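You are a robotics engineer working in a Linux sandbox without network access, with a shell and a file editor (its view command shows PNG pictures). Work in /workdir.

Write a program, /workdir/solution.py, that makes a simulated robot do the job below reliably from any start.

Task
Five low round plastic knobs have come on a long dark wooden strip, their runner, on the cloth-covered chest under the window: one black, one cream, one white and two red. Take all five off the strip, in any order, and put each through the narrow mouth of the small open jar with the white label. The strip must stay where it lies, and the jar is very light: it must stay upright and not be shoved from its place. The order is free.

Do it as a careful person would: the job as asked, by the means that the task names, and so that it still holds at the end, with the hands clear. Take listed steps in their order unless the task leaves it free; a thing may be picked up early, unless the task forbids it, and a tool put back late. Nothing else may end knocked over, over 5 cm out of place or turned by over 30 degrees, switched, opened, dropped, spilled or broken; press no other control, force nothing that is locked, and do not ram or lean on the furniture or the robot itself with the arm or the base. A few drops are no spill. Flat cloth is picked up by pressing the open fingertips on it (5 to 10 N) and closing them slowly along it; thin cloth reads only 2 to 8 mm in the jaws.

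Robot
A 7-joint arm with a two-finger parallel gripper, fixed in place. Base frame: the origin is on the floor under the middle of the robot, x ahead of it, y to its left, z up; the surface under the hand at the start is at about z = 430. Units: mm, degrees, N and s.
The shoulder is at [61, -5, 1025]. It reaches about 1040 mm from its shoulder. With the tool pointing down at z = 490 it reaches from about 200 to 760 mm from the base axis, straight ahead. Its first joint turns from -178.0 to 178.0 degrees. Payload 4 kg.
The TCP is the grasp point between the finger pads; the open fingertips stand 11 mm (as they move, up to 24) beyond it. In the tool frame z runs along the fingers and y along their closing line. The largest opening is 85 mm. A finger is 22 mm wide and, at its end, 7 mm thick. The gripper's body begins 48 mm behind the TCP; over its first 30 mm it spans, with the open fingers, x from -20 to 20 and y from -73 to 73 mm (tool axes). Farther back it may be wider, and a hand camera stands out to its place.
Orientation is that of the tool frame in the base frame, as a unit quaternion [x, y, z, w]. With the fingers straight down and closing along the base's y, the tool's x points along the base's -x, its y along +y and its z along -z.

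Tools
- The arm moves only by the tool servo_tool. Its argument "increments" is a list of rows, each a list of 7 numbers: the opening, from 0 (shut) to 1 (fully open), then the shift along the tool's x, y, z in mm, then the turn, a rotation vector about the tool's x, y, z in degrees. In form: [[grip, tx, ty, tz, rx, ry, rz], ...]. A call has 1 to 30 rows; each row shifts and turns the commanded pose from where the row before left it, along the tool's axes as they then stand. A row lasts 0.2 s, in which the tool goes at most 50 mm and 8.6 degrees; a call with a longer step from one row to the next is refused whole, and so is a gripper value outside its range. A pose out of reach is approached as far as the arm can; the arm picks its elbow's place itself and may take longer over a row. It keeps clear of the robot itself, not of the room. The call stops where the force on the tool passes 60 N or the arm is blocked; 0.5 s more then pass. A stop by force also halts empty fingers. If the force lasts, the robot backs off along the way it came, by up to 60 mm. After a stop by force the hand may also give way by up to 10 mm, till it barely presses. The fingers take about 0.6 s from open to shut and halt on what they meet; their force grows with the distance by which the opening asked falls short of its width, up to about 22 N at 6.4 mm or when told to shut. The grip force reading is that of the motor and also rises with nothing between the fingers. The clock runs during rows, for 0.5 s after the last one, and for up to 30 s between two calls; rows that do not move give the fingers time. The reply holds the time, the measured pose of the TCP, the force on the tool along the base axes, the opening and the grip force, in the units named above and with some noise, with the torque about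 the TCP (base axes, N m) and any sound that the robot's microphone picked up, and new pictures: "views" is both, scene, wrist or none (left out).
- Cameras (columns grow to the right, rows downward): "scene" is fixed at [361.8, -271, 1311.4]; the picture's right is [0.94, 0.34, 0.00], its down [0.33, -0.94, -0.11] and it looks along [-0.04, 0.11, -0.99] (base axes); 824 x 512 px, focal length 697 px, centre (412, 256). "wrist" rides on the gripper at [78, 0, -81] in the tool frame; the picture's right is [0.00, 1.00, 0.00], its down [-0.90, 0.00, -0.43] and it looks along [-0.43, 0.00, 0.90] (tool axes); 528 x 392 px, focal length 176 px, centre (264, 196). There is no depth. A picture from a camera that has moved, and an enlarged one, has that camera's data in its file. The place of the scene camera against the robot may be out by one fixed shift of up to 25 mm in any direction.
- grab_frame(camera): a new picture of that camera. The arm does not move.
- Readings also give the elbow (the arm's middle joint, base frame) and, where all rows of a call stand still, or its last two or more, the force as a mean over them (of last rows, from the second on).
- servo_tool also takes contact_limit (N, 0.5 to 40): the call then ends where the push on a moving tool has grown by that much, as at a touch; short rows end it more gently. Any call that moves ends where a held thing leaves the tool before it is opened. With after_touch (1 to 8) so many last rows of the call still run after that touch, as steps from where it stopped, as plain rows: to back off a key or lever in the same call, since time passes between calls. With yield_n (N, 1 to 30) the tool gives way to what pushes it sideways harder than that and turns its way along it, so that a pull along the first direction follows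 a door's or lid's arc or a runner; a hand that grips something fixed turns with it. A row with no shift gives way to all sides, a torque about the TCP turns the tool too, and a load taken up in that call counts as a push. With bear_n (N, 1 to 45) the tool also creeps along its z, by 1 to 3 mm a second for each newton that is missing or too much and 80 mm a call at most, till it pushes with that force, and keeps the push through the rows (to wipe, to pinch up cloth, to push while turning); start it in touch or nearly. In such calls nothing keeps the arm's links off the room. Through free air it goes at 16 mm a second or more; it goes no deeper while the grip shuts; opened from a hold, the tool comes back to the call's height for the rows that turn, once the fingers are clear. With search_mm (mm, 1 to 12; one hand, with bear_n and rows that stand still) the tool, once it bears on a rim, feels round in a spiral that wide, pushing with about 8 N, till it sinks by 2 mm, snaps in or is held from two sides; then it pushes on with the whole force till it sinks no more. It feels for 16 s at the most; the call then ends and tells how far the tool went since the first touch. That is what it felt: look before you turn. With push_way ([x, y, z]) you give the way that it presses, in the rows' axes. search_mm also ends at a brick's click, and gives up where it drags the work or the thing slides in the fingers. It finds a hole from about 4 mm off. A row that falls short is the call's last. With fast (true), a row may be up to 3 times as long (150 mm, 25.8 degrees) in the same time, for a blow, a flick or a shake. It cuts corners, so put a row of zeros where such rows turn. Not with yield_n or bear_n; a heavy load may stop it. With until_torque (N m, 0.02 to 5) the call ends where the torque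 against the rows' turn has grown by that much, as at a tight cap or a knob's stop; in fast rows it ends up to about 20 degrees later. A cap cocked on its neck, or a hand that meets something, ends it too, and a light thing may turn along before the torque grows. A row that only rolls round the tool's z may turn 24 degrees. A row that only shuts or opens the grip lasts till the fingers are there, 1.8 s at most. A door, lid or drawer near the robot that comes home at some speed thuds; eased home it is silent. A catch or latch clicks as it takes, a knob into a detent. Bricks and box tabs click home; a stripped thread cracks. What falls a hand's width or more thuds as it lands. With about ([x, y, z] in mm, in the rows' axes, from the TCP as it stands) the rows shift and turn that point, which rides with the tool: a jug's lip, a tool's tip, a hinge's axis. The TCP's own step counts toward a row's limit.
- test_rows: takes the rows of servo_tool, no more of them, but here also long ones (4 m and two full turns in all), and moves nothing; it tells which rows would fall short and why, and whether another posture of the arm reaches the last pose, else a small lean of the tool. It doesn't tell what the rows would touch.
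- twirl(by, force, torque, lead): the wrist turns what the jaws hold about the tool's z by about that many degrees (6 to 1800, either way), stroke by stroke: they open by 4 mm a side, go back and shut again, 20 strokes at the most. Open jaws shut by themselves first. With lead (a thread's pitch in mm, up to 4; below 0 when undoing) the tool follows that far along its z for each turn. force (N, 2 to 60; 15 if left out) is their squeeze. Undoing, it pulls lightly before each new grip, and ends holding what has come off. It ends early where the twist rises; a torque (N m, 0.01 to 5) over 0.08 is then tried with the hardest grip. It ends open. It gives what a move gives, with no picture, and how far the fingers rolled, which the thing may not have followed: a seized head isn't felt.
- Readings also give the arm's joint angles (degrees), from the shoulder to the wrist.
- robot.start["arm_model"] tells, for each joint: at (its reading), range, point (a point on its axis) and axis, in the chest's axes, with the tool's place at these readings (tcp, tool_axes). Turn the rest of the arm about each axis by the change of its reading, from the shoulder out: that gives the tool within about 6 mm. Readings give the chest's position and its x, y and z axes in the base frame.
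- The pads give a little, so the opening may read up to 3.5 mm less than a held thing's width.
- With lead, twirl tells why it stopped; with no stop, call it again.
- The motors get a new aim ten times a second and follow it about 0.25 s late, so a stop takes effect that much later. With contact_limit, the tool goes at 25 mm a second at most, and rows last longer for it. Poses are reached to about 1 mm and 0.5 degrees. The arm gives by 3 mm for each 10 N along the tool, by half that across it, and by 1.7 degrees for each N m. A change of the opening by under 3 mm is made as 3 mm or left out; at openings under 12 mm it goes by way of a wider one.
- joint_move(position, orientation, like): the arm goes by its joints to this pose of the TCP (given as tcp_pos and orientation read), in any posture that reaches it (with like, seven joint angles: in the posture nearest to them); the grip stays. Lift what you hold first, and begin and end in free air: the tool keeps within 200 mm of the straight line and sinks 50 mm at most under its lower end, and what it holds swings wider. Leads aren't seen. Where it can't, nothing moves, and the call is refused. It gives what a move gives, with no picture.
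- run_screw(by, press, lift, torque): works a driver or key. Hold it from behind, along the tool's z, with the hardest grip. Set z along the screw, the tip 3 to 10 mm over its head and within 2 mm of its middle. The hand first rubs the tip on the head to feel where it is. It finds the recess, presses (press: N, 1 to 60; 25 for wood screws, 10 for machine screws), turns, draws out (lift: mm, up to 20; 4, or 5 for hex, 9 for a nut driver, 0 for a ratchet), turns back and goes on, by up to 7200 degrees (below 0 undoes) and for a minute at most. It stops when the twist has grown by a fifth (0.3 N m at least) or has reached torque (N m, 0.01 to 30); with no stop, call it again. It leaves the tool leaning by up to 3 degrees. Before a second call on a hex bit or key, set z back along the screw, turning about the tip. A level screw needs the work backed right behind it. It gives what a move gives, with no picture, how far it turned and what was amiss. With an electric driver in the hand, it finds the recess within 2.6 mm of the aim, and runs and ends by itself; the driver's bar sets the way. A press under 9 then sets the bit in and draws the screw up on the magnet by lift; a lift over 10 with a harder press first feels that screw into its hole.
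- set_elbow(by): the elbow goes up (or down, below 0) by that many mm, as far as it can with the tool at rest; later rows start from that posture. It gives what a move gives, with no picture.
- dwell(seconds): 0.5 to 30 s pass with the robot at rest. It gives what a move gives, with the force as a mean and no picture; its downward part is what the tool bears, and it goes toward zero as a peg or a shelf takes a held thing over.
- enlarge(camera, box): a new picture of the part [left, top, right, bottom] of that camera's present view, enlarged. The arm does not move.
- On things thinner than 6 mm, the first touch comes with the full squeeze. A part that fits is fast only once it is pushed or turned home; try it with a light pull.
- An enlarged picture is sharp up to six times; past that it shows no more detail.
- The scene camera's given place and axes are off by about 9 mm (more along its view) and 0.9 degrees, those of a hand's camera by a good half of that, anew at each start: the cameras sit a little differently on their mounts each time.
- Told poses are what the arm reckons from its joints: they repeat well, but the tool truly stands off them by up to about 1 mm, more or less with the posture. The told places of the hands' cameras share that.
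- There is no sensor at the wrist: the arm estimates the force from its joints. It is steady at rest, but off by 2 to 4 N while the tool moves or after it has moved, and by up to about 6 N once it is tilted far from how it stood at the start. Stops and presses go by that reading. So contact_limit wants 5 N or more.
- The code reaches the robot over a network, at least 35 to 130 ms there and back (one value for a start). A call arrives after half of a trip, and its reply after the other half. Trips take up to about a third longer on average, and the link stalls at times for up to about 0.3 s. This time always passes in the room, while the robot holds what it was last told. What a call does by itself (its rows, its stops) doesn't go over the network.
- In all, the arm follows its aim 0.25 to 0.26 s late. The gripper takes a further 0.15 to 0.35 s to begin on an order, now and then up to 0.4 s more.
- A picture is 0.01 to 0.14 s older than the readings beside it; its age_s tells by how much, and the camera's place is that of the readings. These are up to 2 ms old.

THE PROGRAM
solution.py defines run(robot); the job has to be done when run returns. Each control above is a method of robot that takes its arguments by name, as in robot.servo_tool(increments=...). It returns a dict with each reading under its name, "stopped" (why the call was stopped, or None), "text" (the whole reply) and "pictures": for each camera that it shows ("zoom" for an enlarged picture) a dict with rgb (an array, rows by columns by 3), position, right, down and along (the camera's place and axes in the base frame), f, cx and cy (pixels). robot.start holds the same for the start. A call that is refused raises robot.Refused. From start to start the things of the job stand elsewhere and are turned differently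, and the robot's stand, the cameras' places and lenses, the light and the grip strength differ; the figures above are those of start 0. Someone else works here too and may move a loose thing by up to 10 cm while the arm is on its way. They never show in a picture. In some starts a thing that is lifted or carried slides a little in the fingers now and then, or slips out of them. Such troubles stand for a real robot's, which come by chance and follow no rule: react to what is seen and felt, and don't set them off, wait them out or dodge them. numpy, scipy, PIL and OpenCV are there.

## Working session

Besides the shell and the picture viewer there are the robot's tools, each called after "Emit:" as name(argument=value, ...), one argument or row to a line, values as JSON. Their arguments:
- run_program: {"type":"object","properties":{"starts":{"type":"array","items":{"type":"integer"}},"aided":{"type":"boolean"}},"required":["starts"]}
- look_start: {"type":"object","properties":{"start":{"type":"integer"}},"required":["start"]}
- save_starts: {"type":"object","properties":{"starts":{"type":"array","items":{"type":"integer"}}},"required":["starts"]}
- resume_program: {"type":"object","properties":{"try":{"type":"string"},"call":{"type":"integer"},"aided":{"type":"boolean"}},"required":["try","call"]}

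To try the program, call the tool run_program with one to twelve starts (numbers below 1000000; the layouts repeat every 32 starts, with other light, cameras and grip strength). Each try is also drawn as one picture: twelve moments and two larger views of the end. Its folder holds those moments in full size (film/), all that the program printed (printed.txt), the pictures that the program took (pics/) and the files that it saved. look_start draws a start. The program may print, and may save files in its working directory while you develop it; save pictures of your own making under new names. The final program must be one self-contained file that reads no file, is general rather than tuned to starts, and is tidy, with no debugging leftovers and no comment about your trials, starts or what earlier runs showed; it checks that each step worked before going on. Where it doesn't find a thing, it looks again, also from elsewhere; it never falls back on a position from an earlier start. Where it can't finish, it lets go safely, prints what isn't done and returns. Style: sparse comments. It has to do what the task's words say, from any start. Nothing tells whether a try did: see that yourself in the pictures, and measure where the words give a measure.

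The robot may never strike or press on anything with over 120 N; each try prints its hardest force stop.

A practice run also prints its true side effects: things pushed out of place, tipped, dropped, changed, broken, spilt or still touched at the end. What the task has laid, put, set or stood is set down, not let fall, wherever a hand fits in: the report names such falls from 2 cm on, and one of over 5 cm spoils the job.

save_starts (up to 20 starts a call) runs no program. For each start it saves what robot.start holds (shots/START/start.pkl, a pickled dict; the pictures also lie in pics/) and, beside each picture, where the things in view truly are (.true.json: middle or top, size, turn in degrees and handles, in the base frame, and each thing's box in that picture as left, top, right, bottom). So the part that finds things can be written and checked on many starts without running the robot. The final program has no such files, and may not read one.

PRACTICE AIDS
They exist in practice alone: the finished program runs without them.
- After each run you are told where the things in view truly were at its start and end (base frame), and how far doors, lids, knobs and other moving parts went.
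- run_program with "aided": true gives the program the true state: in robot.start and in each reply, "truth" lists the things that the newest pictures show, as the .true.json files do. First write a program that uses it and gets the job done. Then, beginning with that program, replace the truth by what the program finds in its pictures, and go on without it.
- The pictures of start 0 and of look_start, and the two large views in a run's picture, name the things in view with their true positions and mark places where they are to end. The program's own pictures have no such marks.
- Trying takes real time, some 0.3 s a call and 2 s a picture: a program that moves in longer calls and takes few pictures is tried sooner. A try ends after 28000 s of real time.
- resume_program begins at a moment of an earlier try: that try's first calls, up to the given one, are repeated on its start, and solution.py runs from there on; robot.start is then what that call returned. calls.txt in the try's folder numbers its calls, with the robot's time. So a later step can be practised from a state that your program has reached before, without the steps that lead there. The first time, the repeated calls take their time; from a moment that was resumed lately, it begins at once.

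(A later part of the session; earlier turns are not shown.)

View /workdir/v/m0.jpg

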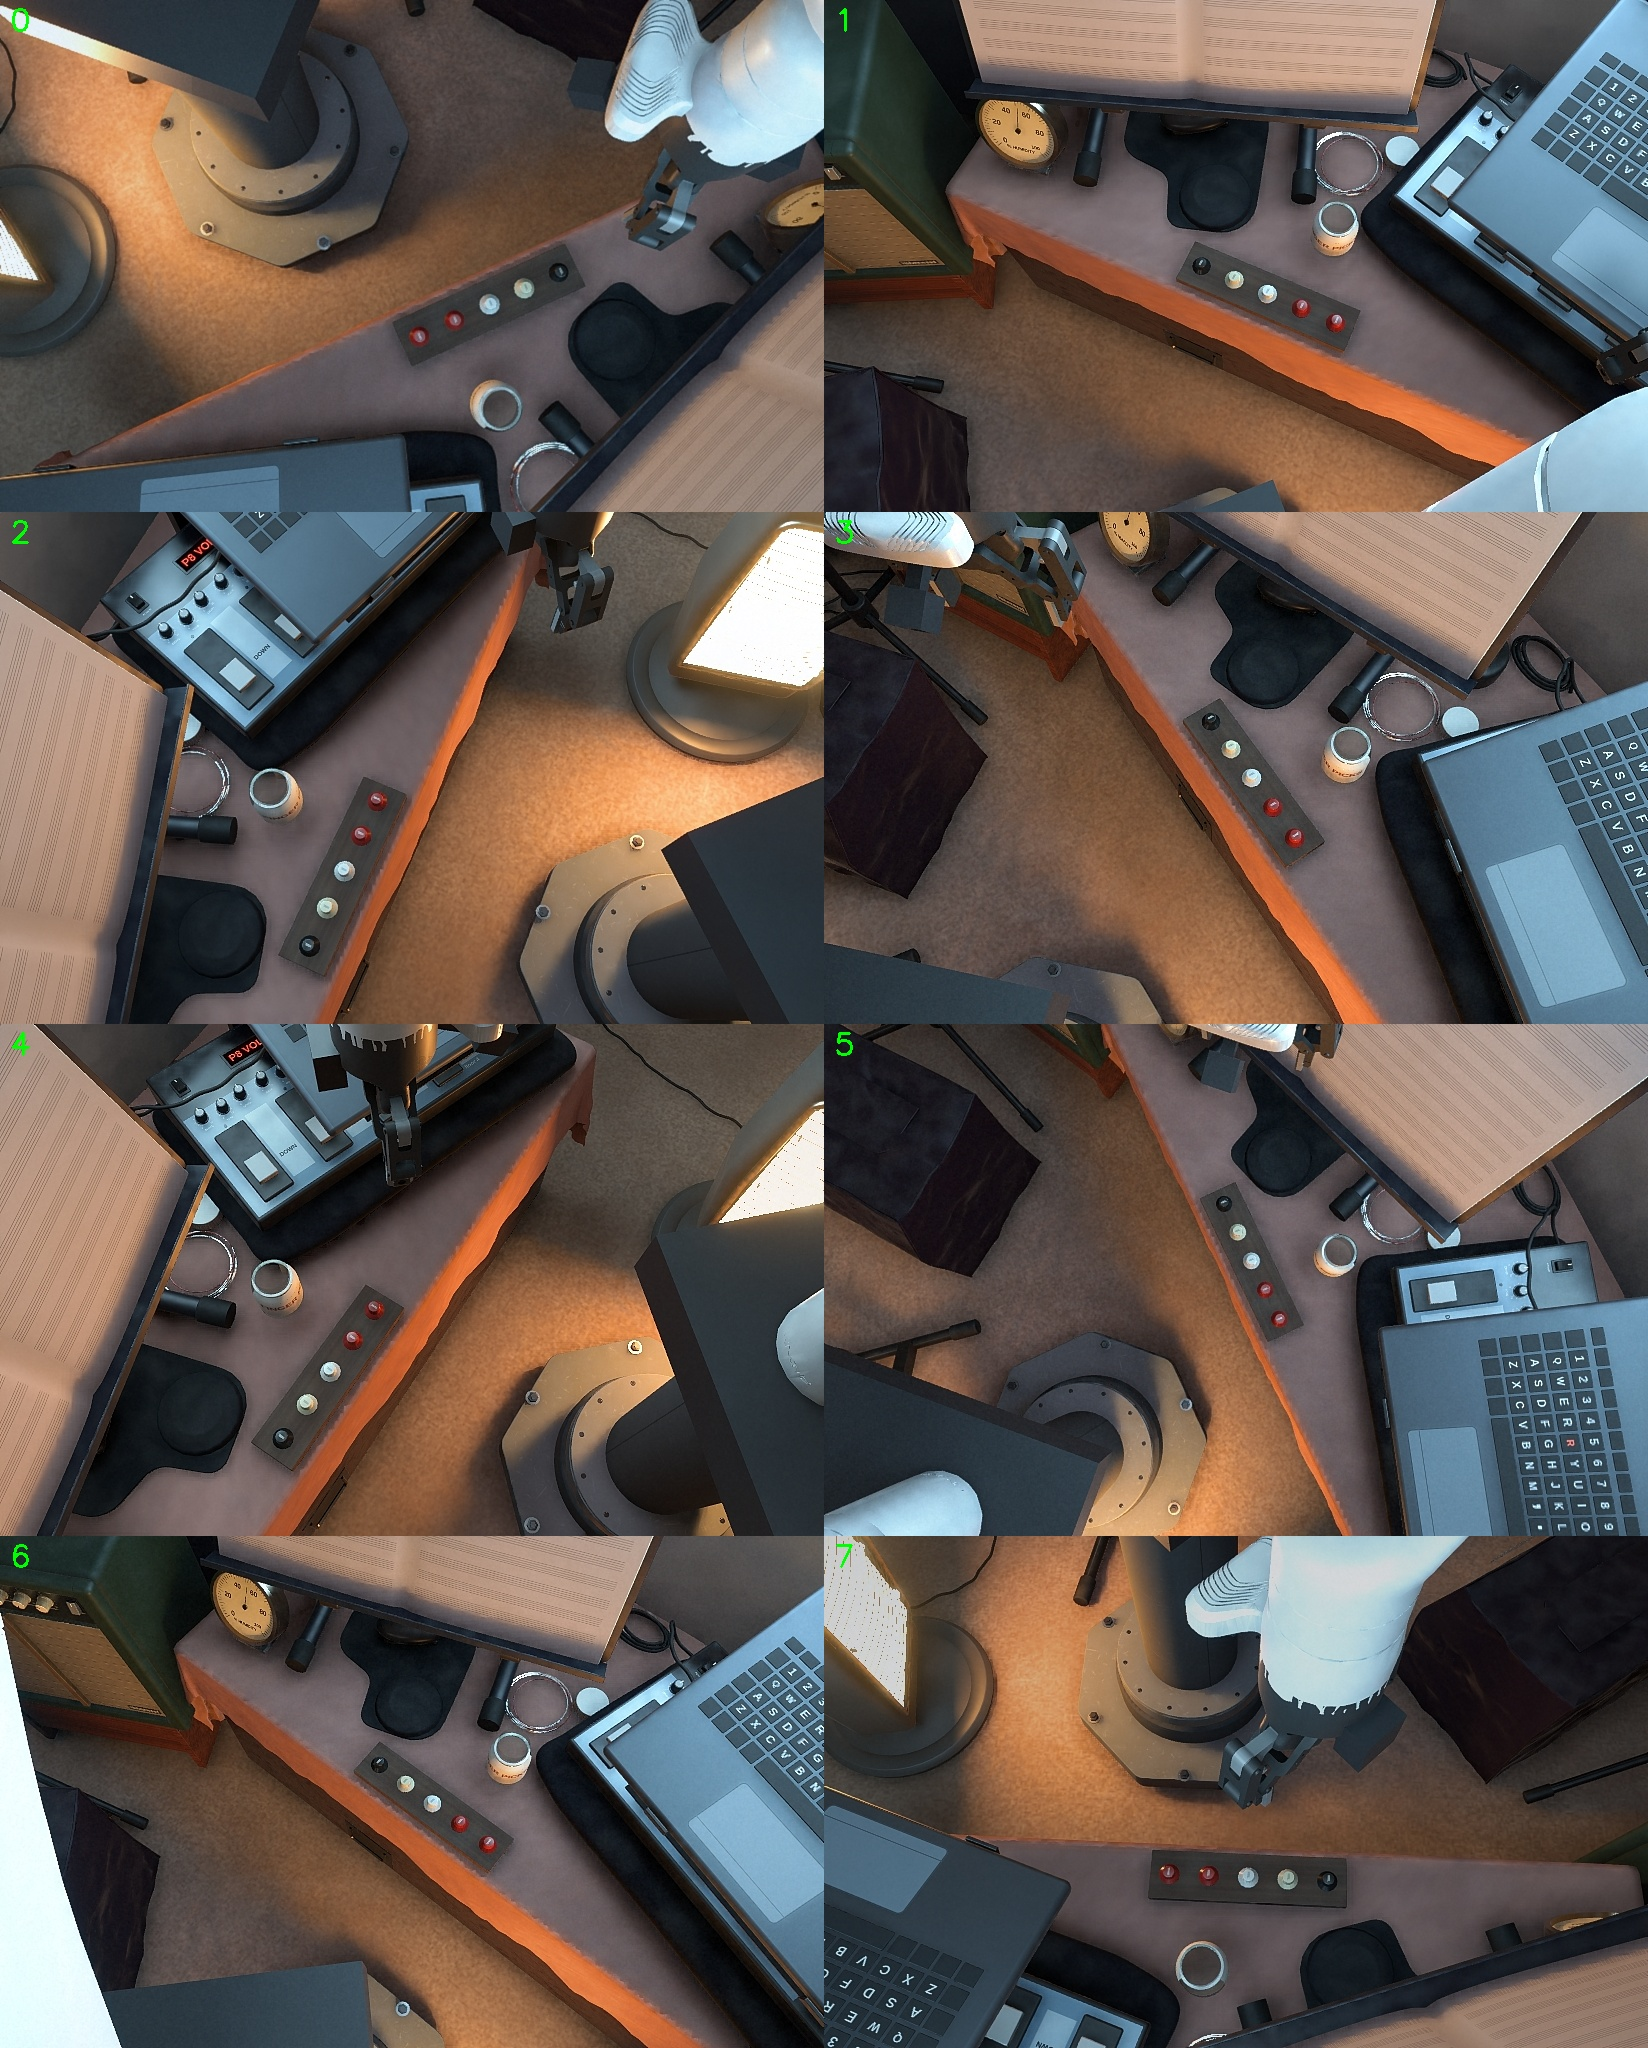

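View /workdir/v/m1.jpg

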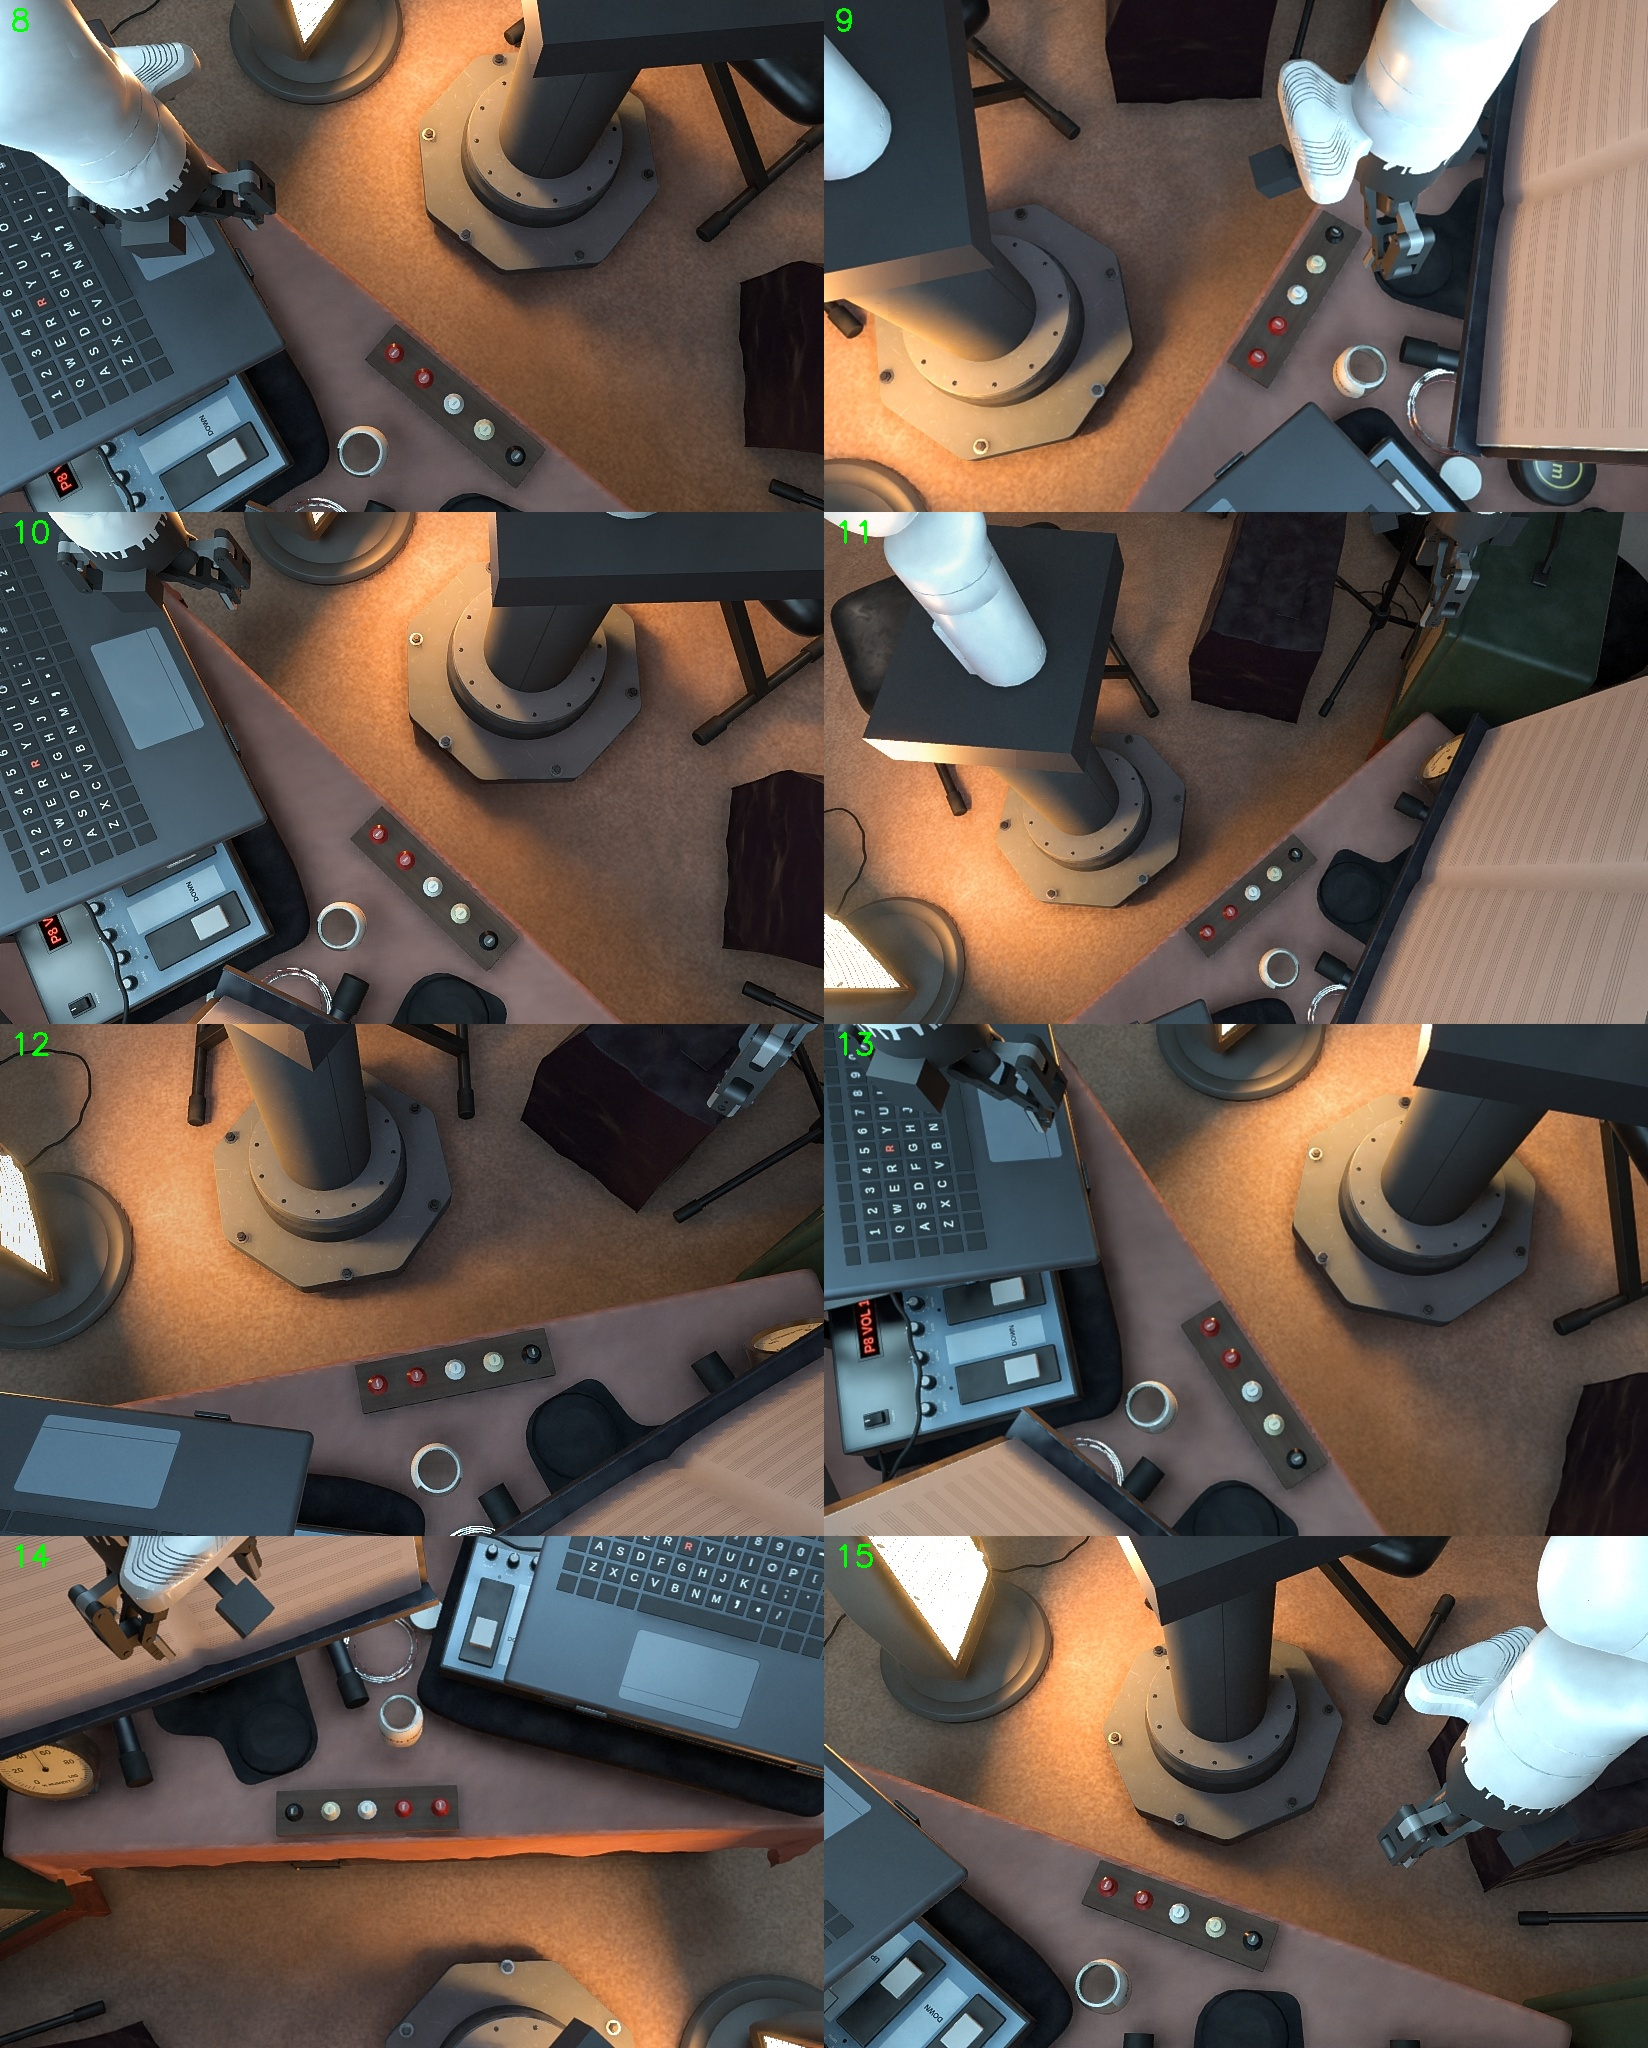

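```bash
cd /workdir; cat > solution.py <<'E'
import numpy as np, pickle
from scipy.spatial.transform import Rotation as Rot

class Arm:
    def __init__(s, robot):
        s.r=robot; s.last=robot.start; s.grip=1.0
        s.p=np.array(s.last['tcp_pos']); s.R=Rot.from_quat(s.last['orientation'])
    def go(s,p,R=None,grip=None,views='none',step=30,**kw):
        R=s.R if R is None else R
        if grip is not None: s.grip=grip
        p0=np.array(s.last['tcp_pos']); R0=Rot.from_quat(s.last['orientation'])
        rv=(R0.inv()*R).as_rotvec(degrees=True)
        n=max(1,int(np.ceil(max(np.linalg.norm(p-p0)/step,np.linalg.norm(rv)/8))))
        rows=[];Rc=R0
        for i in range(n):
            rows.append([s.grip,*Rc.inv().apply((p-p0)/n),*(rv/n)])
            Rc=Rc*Rot.from_rotvec(rv/n,degrees=True)
        rows=[[float(x) for x in r] for r in rows]
        s.last=s.r.servo_tool(increments=rows,views=views,**kw)
        s.R=R
        print('go',np.round(p,1),'->',s.last['text'].replace('\n',' | '))
        return s.last
def down(yaw,tilt=0):
    return Rot.from_euler('z',yaw,degrees=True)*Rot.from_quat([0,1,0,0])*Rot.from_euler('y',tilt,degrees=True)
def run(robot):
    a=Arm(robot)
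    print(robot.start['truth'])
    robot.enlarge(camera='scene',box=[400,260,540,360])
    robot.enlarge(camera='scene',box=[440,360,560,450])
    a.go(np.array([435,-194,700.]),down(-45),views='both')
    a.go(np.array([435,-194,560.]),down(-45),views='both')
    robot.enlarge(camera='wrist',box=[164,120,364,270])
    a.go(np.array([435,-194,490.]),down(-45),views='both')
    robot.enlarge(camera='wrist',box=[164,160,364,310])
    a.go(np.array([400,-160,490.]),down(-45),views='both')
    robot.enlarge(camera='wrist',box=[164,160,364,310])
    a.go(np.array([435,-194,580.]),down(-45),views='none')
    a.go(np.array([481,-308,580.]),down(-45),views='both')
    robot.enlarge(camera='wrist',box=[164,120,364,270])
E
```

```text
(no output)
```

Emit:
run_program(
  starts=[0],
  aided=true,
)

```text
start 0: the program ran to its end; ended at 10 s after 12 calls; force stops 0; side effects: none; picture: runs/003_start0/film.png
truly, at the start (base frame, mm): spare knob middle [503.0, -126.0, 449.0], turned -45.0 degrees; small jar middle [481.0, -308.0, 473.0], turned -134.0 degrees; spare knob middle [469.0, -160.0, 449.0], turned -45.0 degrees; spare knob middle [435.0, -194.0, 449.0], turned -45.0 degrees; spare knob middle [401.0, -228.0, 449.0], turned -45.0 degrees; spare knob middle [367.0, -262.0, 449.0], turned -45.0 degrees; manuscript book middle [715.0, -204.0, 743.0], turned -116.0 degrees; music stand middle [763.0, -227.0, 692.0], turned -116.0 degrees; dry fingerboard middle [435.0, -194.0, 436.0], turned -135.0 degrees; mouse mat middle [676.0, -174.0, 440.0], turned -118.0 degrees; hygrometer middle [760.0, 37.0, 496.0], turned -127.0 degrees; computer mouse middle [726.0, -200.0, 452.0], turned -100.0 degrees
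truly, at the end (base frame, mm): spare knob middle [503.0, -126.0, 449.0], turned -45.0 degrees; small jar middle [481.0, -308.0, 473.0], turned -134.0 degrees; spare knob middle [469.0, -160.0, 449.0], turned -45.0 degrees; spare knob middle [435.0, -194.0, 449.0], turned -45.0 degrees; spare knob middle [401.0, -228.0, 449.0], turned -45.0 degrees; spare knob middle [367.0, -262.0, 449.0], turned -45.0 degrees; dry fingerboard middle [435.0, -194.0, 436.0], turned -135.0 degrees; coiled string middle [583.0, -376.0, 432.0], turned -135.0 degrees; small jar lid middle [566.0, -452.0, 439.0], turned -135.0 degrees; effects board up footswitch middle [388.0, -500.0, 510.0], slid to -0.0 (shut 0.0, open 3.0); effects board drive knob middle [538.0, -545.0, 521.0], turned to 150.0 degrees (shut 0.0, open 300.0); mouse mat middle [676.0, -174.0, 440.0], turned -118.0 degrees; effects cable middle [494.0, -580.0, 567.0]; music stand middle [763.0, -227.0, 692.0], turned -116.0 degrees; tape measure middle [679.0, -457.0, 447.0], turned -115.0 degrees; computer mouse middle [726.0, -200.0, 452.0], turned -100.0 degrees
truly, parts that move: effects board up footswitch slides from 0 (shut) to 3 (open) mm: -0 at the start, -0 to -0 on the way, -0 at the end; effects board drive knob turns from 0 (shut) to 300 (open) degrees: 150 at the start, 150 to 150 on the way, 150 at the end; effects board rhythm footswitch slides from 0 (shut) to 3 (open) mm: -0 at the start, -0 to -0 on the way, -0 at the end; effects board level knob turns from 0 (shut) to 300 (open) degrees: 150 at the start, 150 to 150 on the way, 150 at the end
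 position: [-0.0, -0.1, 1024.7] | chest axes: [[1.0, 0.0, 0.0], [0.0, 1.0, 0.0], [0.0, 0.0, 1.0]]
go [ 435. -194.  560.] -> t: 3.8 | tcp_pos: [435.1, -194.0, 559.8] | orientation: [0.382, 0.924, -0.001, 0.002] | contact_force: [0.5, -1.2, 1.1] | wrist_torque: [0.37, 0.11, 0.03] | finger_gap: 85.2 | grip_force: 0.1 | joint angles: [-15.3, 69.2, 16.9, 106.9, -74.3, 16.3, -129.8] | elbow: [437.9, -110.0, 1172.9] | joints allow a turn about the tool's z of: [50.0, -360.0] | chest position: [-0.0, -0.1, 1024.7] | chest axes: [[1.0, 0.0, 0.0], [0.0, 1.0, 0.0], [0.0, 0.0, 1.0]]
go [ 435. -194.  490.] -> t: 5.0 | tcp_pos: [434.2, -193.6, 489.7] | orientation: [0.382, 0.924, -0.001, 0.0] | contact_force: [0.4, -1.0, 0.9] | wrist_torque: [0.26, 0.17, 0.05] | finger_gap: 85.2 | grip_force: 0.1 | joint angles: [-20.2, 78.1, 9.7, 100.6, -81.4, 9.5, -121.4] | elbow: [445.0, -148.0, 1110.2] | joints allow a turn about the tool's z of: [50.0, -360.0] | chest position: [-0.0, -0.1, 1024.7] | chest axes: [[1.0, 0.0, 0.0], [0.0, 1.0, 0.0], [0.0, 0.0, 1.0]]
go [ 400. -160.  490.] -> t: 6.4 | tcp_pos: [400.9, -160.7, 490.7] | orientation: [0.382, 0.924, 0.001, -0.001] | contact_force: [1.0, -1.5, 0.3] | wrist_torque: [0.41, 0.1, -0.03] | finger_gap: 85.2 | grip_force: 0.0 | joint angles: [-37.8, 80.1, -15.7, 107.9, -64.4, -17.0, -126.5] | elbow: [384.1, -258.0, 1099.0] | joints allow a turn about the tool's z of: [90.0, -360.0] | chest position: [-0.0, -0.1, 1024.7] | chest axes: [[1.0, 0.0, 0.0], [0.0, 1.0, 0.0], [0.0, 0.0, 1.0]]
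go [ 435. -194.  580.] -> t: 8.2 | tcp_pos: [434.5, -193.9, 579.9] | orientation: [0.381, 0.925, 0.001, -0.001] | contact_force: [-0.3, -0.2, 1.5] | wrist_torque: [0.23, -0.05, -0.12] | finger_gap: 85.2 | grip_force: 0.0 | joint angles: [-14.6, 66.6, 18.5, 108.0, -69.4, 18.3, -134.3] | elbow: [432.9, -103.0, 1190.1] | joints allow a turn about the tool's z of: [50.0, -360.0] | chest position: [-0.0, -0.1, 1024.7] | chest axes: [[1.0, 0.0, 0.0], [0.0, 1.0, 0.0], [0.0, 0.0, 1.0]]
go [ 481. -308.  580.] -> t: 10.0 | tcp_pos: [480.1, -308.4, 580.2] | orientation: [0.386, 0.923, -0.002, 0.002] | contact_force: [1.2, -1.4, 1.1] | wrist_torque: [0.33, 0.11, -0.11] | finger_gap: 85.2 | grip_force: 0.0 | joint angles: [-17.6, 72.9, 31.7, 88.2, -57.6, 36.3, -145.8] | elbow: [442.0, -127.8, 1146.1] | joints allow a turn about the tool's z of: [30.0, -360.0] | chest position: [-0.0, -0.1, 1024.7] | chest axes: [[1.0, 0.0, 0.0], [0.0, 1.0, 0.0], [0.0, 0.0, 1.0]]
```

```bash
cd /workdir; ls -R runs/003_start0; cat runs/003_start0/calls.txt; cat runs/003_start0/pics/001*.json
```

```text
runs/003_start0:
calls.txt
film
film.png
pics
printed.txt
solution.py

runs/003_start0/film:
00_0s.png
01_2s.png
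02_2s.png
03_4s.png
04_4s.png
05_5s.png
06_5s.png
07_6s.png
08_6s.png
09_10s.png
10_10s.png
11_10s.png

runs/003_start0/pics:
000_scene.json
000_scene.png
000_wrist.json
000_wrist.png
001_zoom.json
001_zoom.png
002_zoom.json
002_zoom.png
003_scene.json
003_scene.png
003_wrist.json
003_wrist.png
004_scene.json
004_scene.png
004_wrist.json
004_wrist.png
005_zoom.json
005_zoom.png
006_scene.json
006_scene.png
006_wrist.json
006_wrist.png
007_zoom.json
007_zoom.png
008_scene.json
008_scene.png
008_wrist.json
008_wrist.png
009_zoom.json
009_zoom.png
011_scene.json
011_scene.png
011_wrist.json
011_wrist.png
012_zoom.json
012_zoom.png
1 0.1 s enlarge
2 0.1 s enlarge
3 1.9 s servo_tool
4 3.8 s servo_tool
5 3.9 s enlarge
6 5.0 s servo_tool
7 5.1 s enlarge
8 6.4 s servo_tool
9 6.5 s enlarge
10 8.2 s servo_tool
11 10.0 s servo_tool
12 10.1 s enlarge
{"position": [361.8, -271.0, 1311.4], "right": [0.9417, 0.3364, 0.0], "down": [0.3343, -0.9358, -0.1117], "along": [-0.0376, 0.1051, -0.9937], "f": 3568.2, "cx": 115.0, "cy": -20.5, "age_s": 0.092}
```

View /workdir/runs/003_start0/film.png

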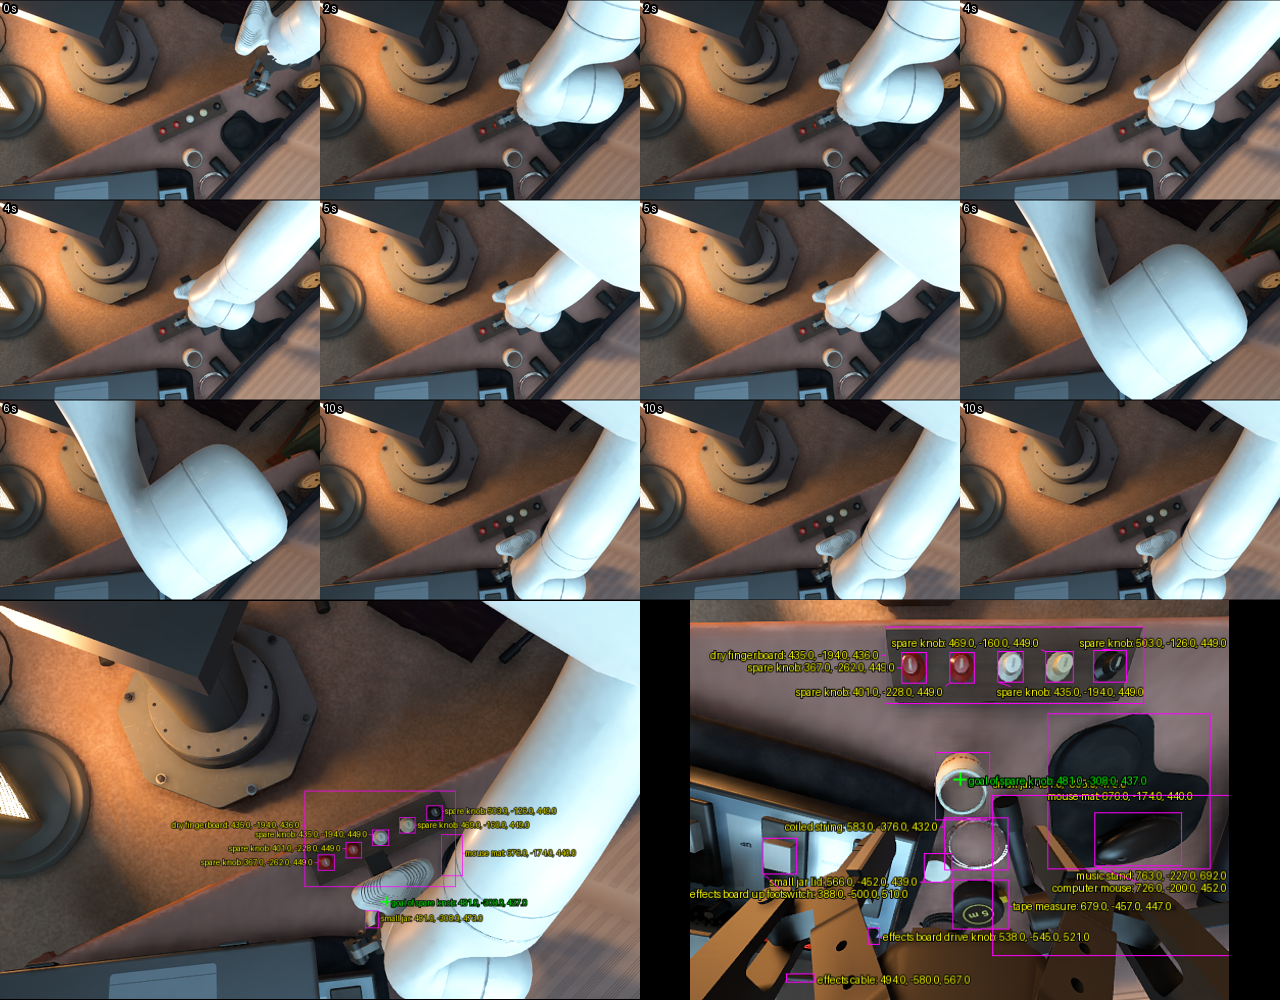

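```bash
cd /workdir; cat > tile.py <<'E'
import sys,cv2,numpy as np
out=sys.argv[1]; cols=int(sys.argv[2]); W=int(sys.argv[3])
ims=[]
for f in sys.argv[4:]:
    im=cv2.imread(f); s=W/im.shape[1]; im=cv2.resize(im,None,fx=s,fy=s,interpolation=cv2.INTER_AREA if s<1 else cv2.INTER_CUBIC)
    cv2.putText(im,'/'.join(f.split('/')[-3::2])[:-4],(5,15),0,0.5,(0,255,0),1); ims.append(im)
H=max(i.shape[0] for i in ims)
ims=[np.pad(i,((0,H-i.shape[0]),(0,W-i.shape[1]),(0,0))) for i in ims]
while len(ims)%cols: ims.append(np.zeros_like(ims[0]))
cv2.imwrite(out,np.vstack([np.hstack(ims[i:i+cols]) for i in range(0,len(ims),cols)]))
E
P=runs/003_start0/pics; python3 tile.py v/a.jpg 2 720 $P/*zoom.png; python3 tile.py v/b.jpg 2 720 $P/00[3468]_wrist.png; python3 -c "
from PIL import Image;import glob
for f in sorted(glob.glob('$P/*zoom.png')): print(f,Image.open(f).size)"
```

```text
runs/003_start0/pics/001_zoom.png (824, 512)
runs/003_start0/pics/002_zoom.png (824, 512)
runs/003_start0/pics/005_zoom.png (528, 392)
runs/003_start0/pics/007_zoom.png (528, 392)
runs/003_start0/pics/009_zoom.png (528, 392)
runs/003_start0/pics/012_zoom.png (528, 392)
```

View /workdir/v/a.jpg

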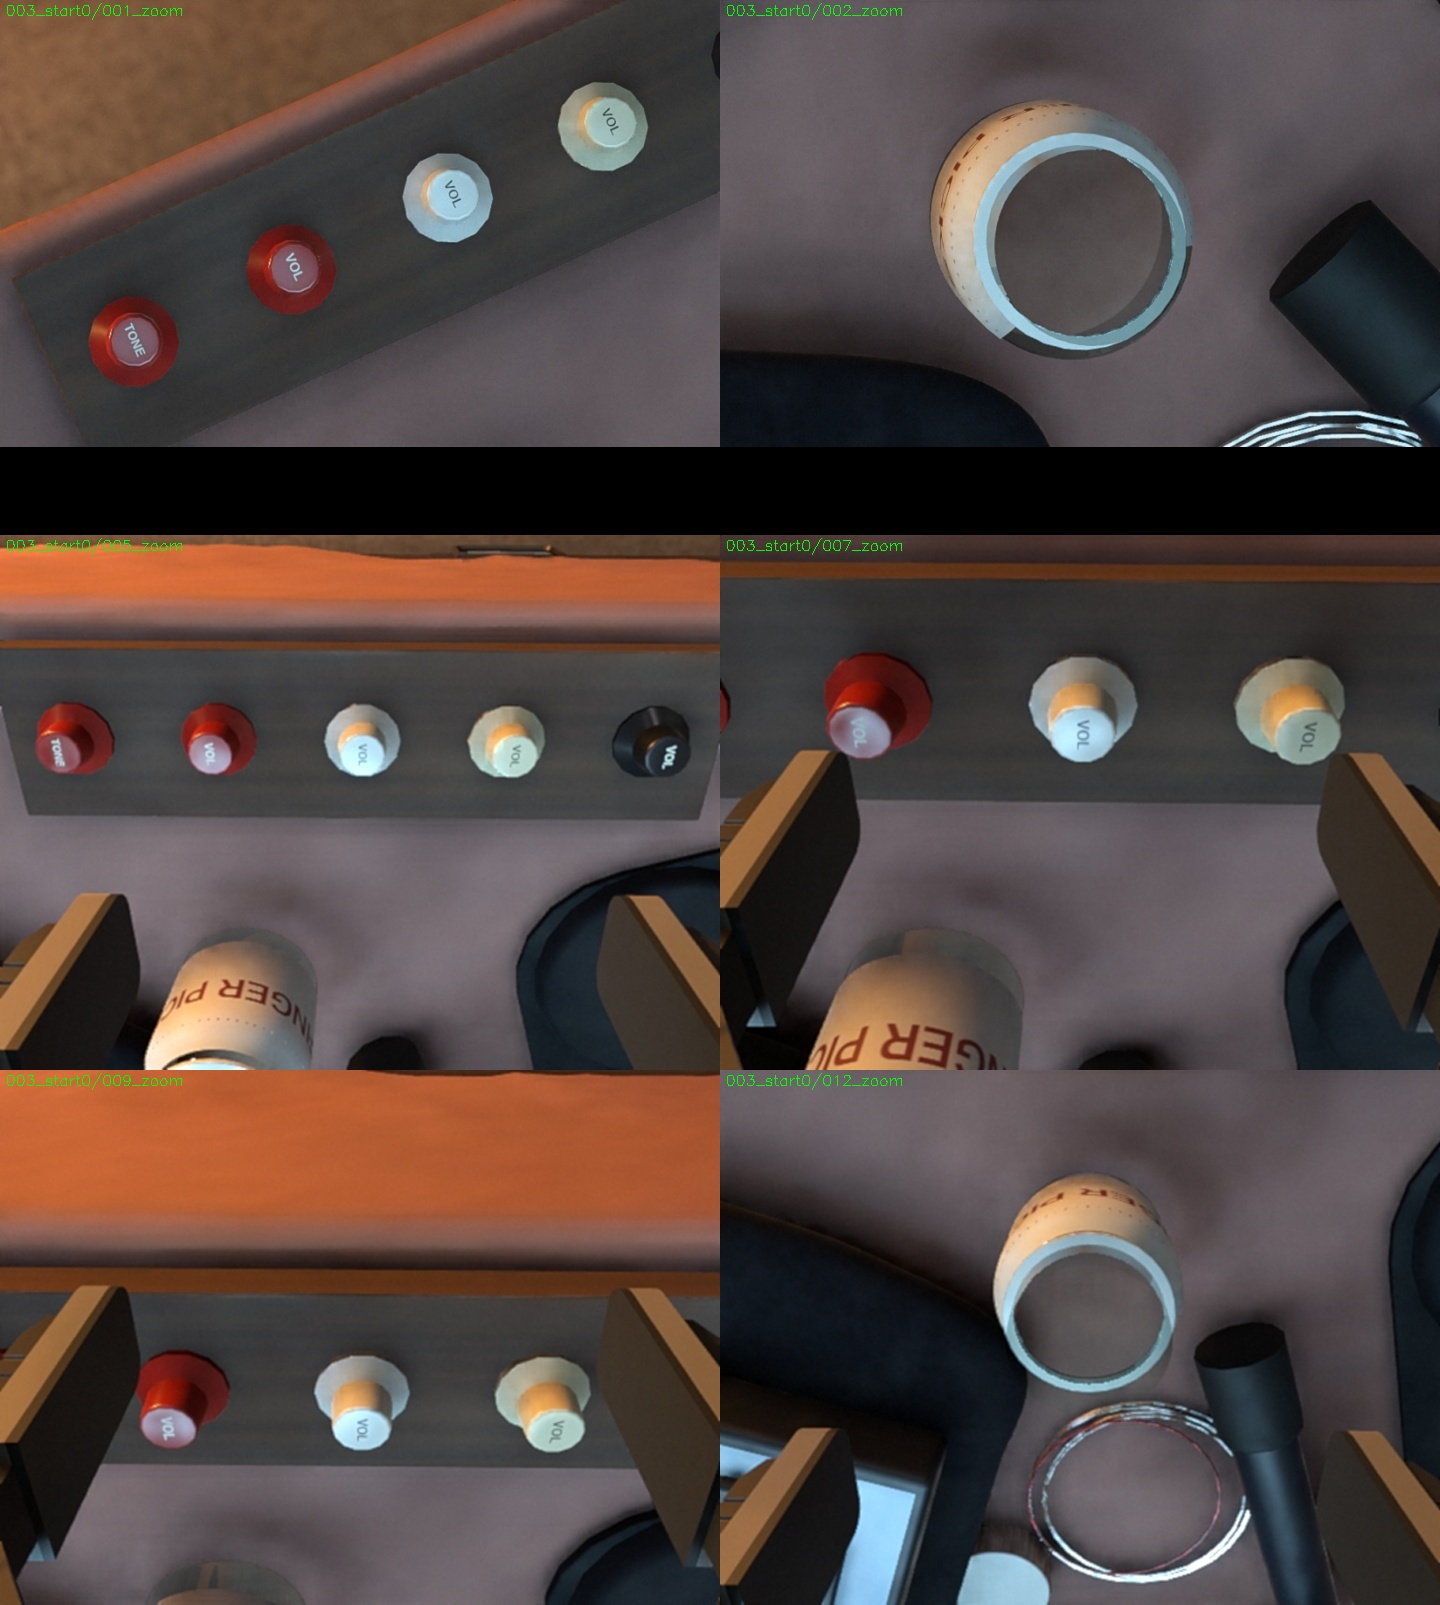

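View /workdir/v/b.jpg

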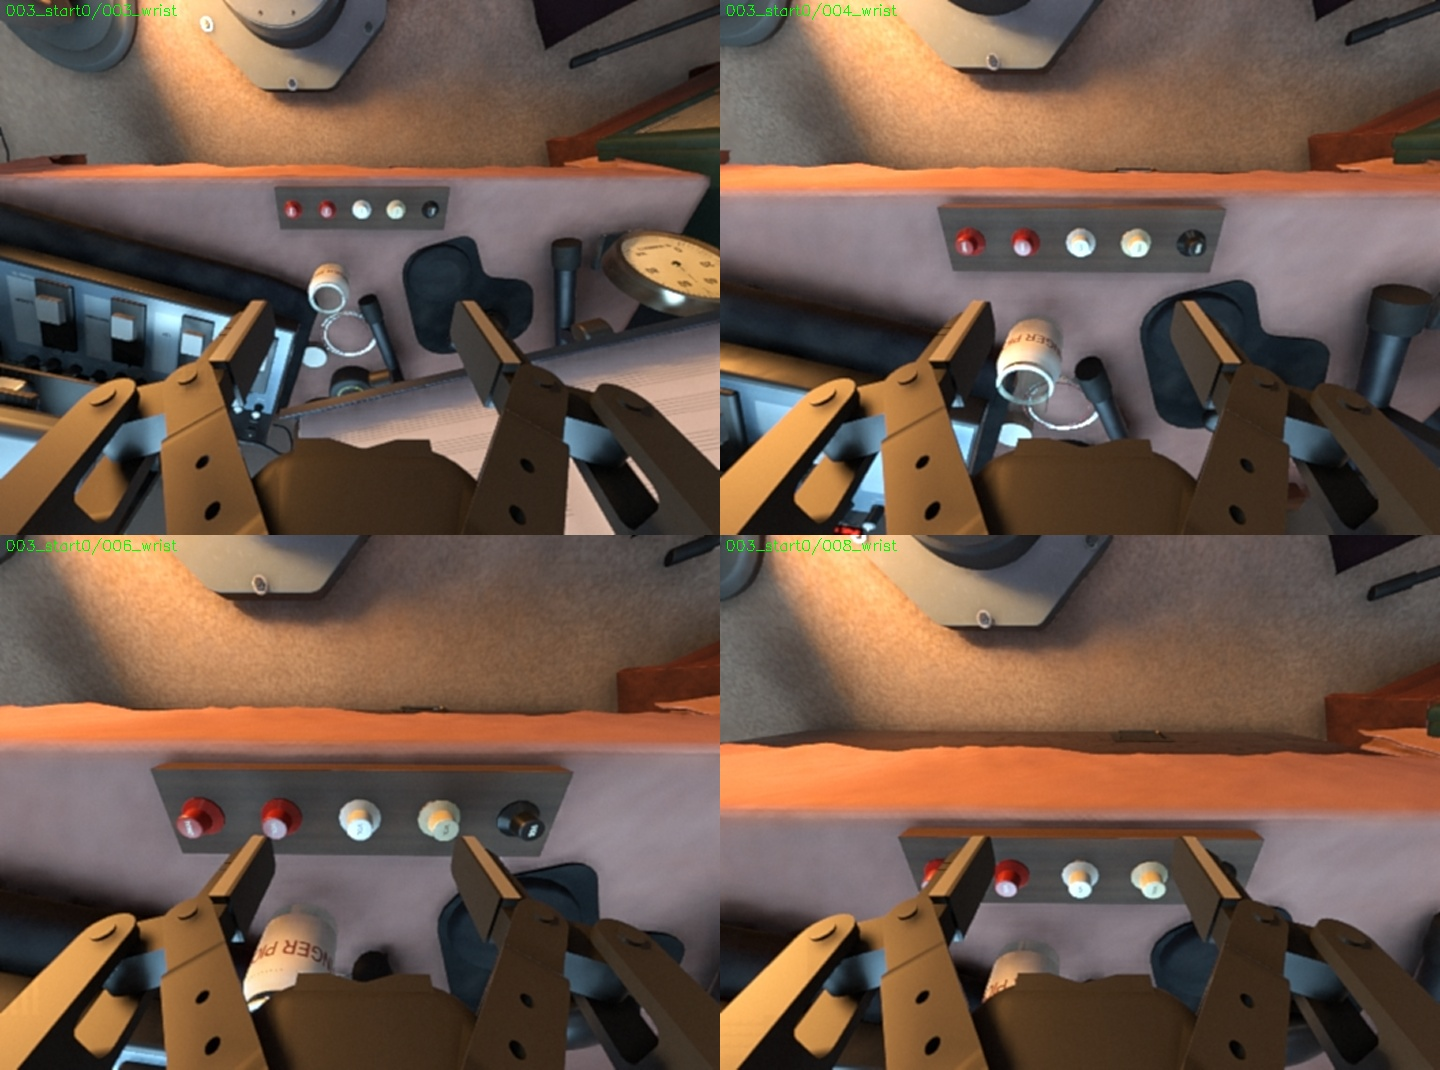

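```bash
cd /workdir; cat > explore_base.py <<'E'
import numpy as np, pickle
from scipy.spatial.transform import Rotation as Rot

class Arm:
    def __init__(s, robot):
        s.r=robot; s.last=robot.start; s.grip=1.0
        s.p=np.array(s.last['tcp_pos']); s.R=Rot.from_quat(s.last['orientation'])
    def go(s,p,R=None,grip=None,views='none',step=30,wait=0,**kw):
        p=np.array(p,float)
        R=s.R if R is None else R
        if grip is not None: s.grip=grip
        p0=np.array(s.last['tcp_pos']); R0=Rot.from_quat(s.last['orientation'])
        rv=(R0.inv()*R).as_rotvec(degrees=True)
        n=max(1,int(np.ceil(max(np.linalg.norm(p-p0)/step,np.linalg.norm(rv)/8))))
        rows=[];Rc=R0
        for i in range(n):
            rows.append([s.grip,*Rc.inv().apply((p-p0)/n),*(rv/n)])
            Rc=Rc*Rot.from_rotvec(rv/n,degrees=True)
        rows+=[[s.grip,0,0,0,0,0,0]]*wait
        rows=[[float(x) for x in r] for r in rows]
        s.last=s.r.servo_tool(increments=rows,views=views,**kw)
        s.R=R
        s.show('go %s'%np.round(p,1))
        return s.last
    def show(s,w):
        print(w,'->',' | '.join(l for l in s.last['text'].split('\n') if not l.startswith(('chest','elbow','joints allow','wrist_t'))))
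    def jaws(s,mm,n=3,views='none'):
        s.grip=mm/85
        s.last=s.r.servo_tool(increments=[[s.grip,0,0,0,0,0,0]]*n,views=views)
        s.show('jaws %s'%mm)
def down(yaw,tilt=0):
    return Rot.from_euler('z',yaw,degrees=True)*Rot.from_quat([0,1,0,0])*Rot.from_euler('y',tilt,degrees=True)
E
cat explore_base.py > solution.py; cat >> solution.py <<'E'
def run(robot):
    a=Arm(robot)
    ks=[np.array(t['centre']) for t in robot.start['truth'] if t['name']=='spare knob']
    ks=list({tuple(k):k for k in ks}.values())
    jar=[np.array(t['centre']) for t in robot.start['truth'] if t['name']=='small jar'][0]
    a.go(np.array([435,-194,700.]),down(-45),grip=30/85)
    for i,k in enumerate(ks[:3]):
        a.go([k[0],k[1],510],grip=30/85)
        a.go([k[0],k[1],490])
        a.go([k[0],k[1],472],contact_limit=6)
        if i==0: robot.enlarge(camera='wrist',box=[204,190,324,280])
        a.jaws(0)
        robot.enlarge(camera='wrist',box=[204,190,324,280])
        a.go([k[0],k[1],480],step=2)
        a.go([k[0],k[1],500],step=10)
        a.go([k[0],k[1],570])
        a.go([jar[0],jar[1],570])
        a.go([jar[0],jar[1],555])
        robot.enlarge(camera='wrist',box=[184,170,344,290])
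        a.go([jar[0],jar[1],[548,541,530][i]],contact_limit=6)
        robot.enlarge(camera='wrist',box=[184,170,344,290])
        a.jaws(18)
        a.go([jar[0],jar[1],580],views='both')
        robot.enlarge(camera='wrist',box=[184,150,344,270])
        a.go([k[0],k[1],570])
E
```

```text
(no output)
```

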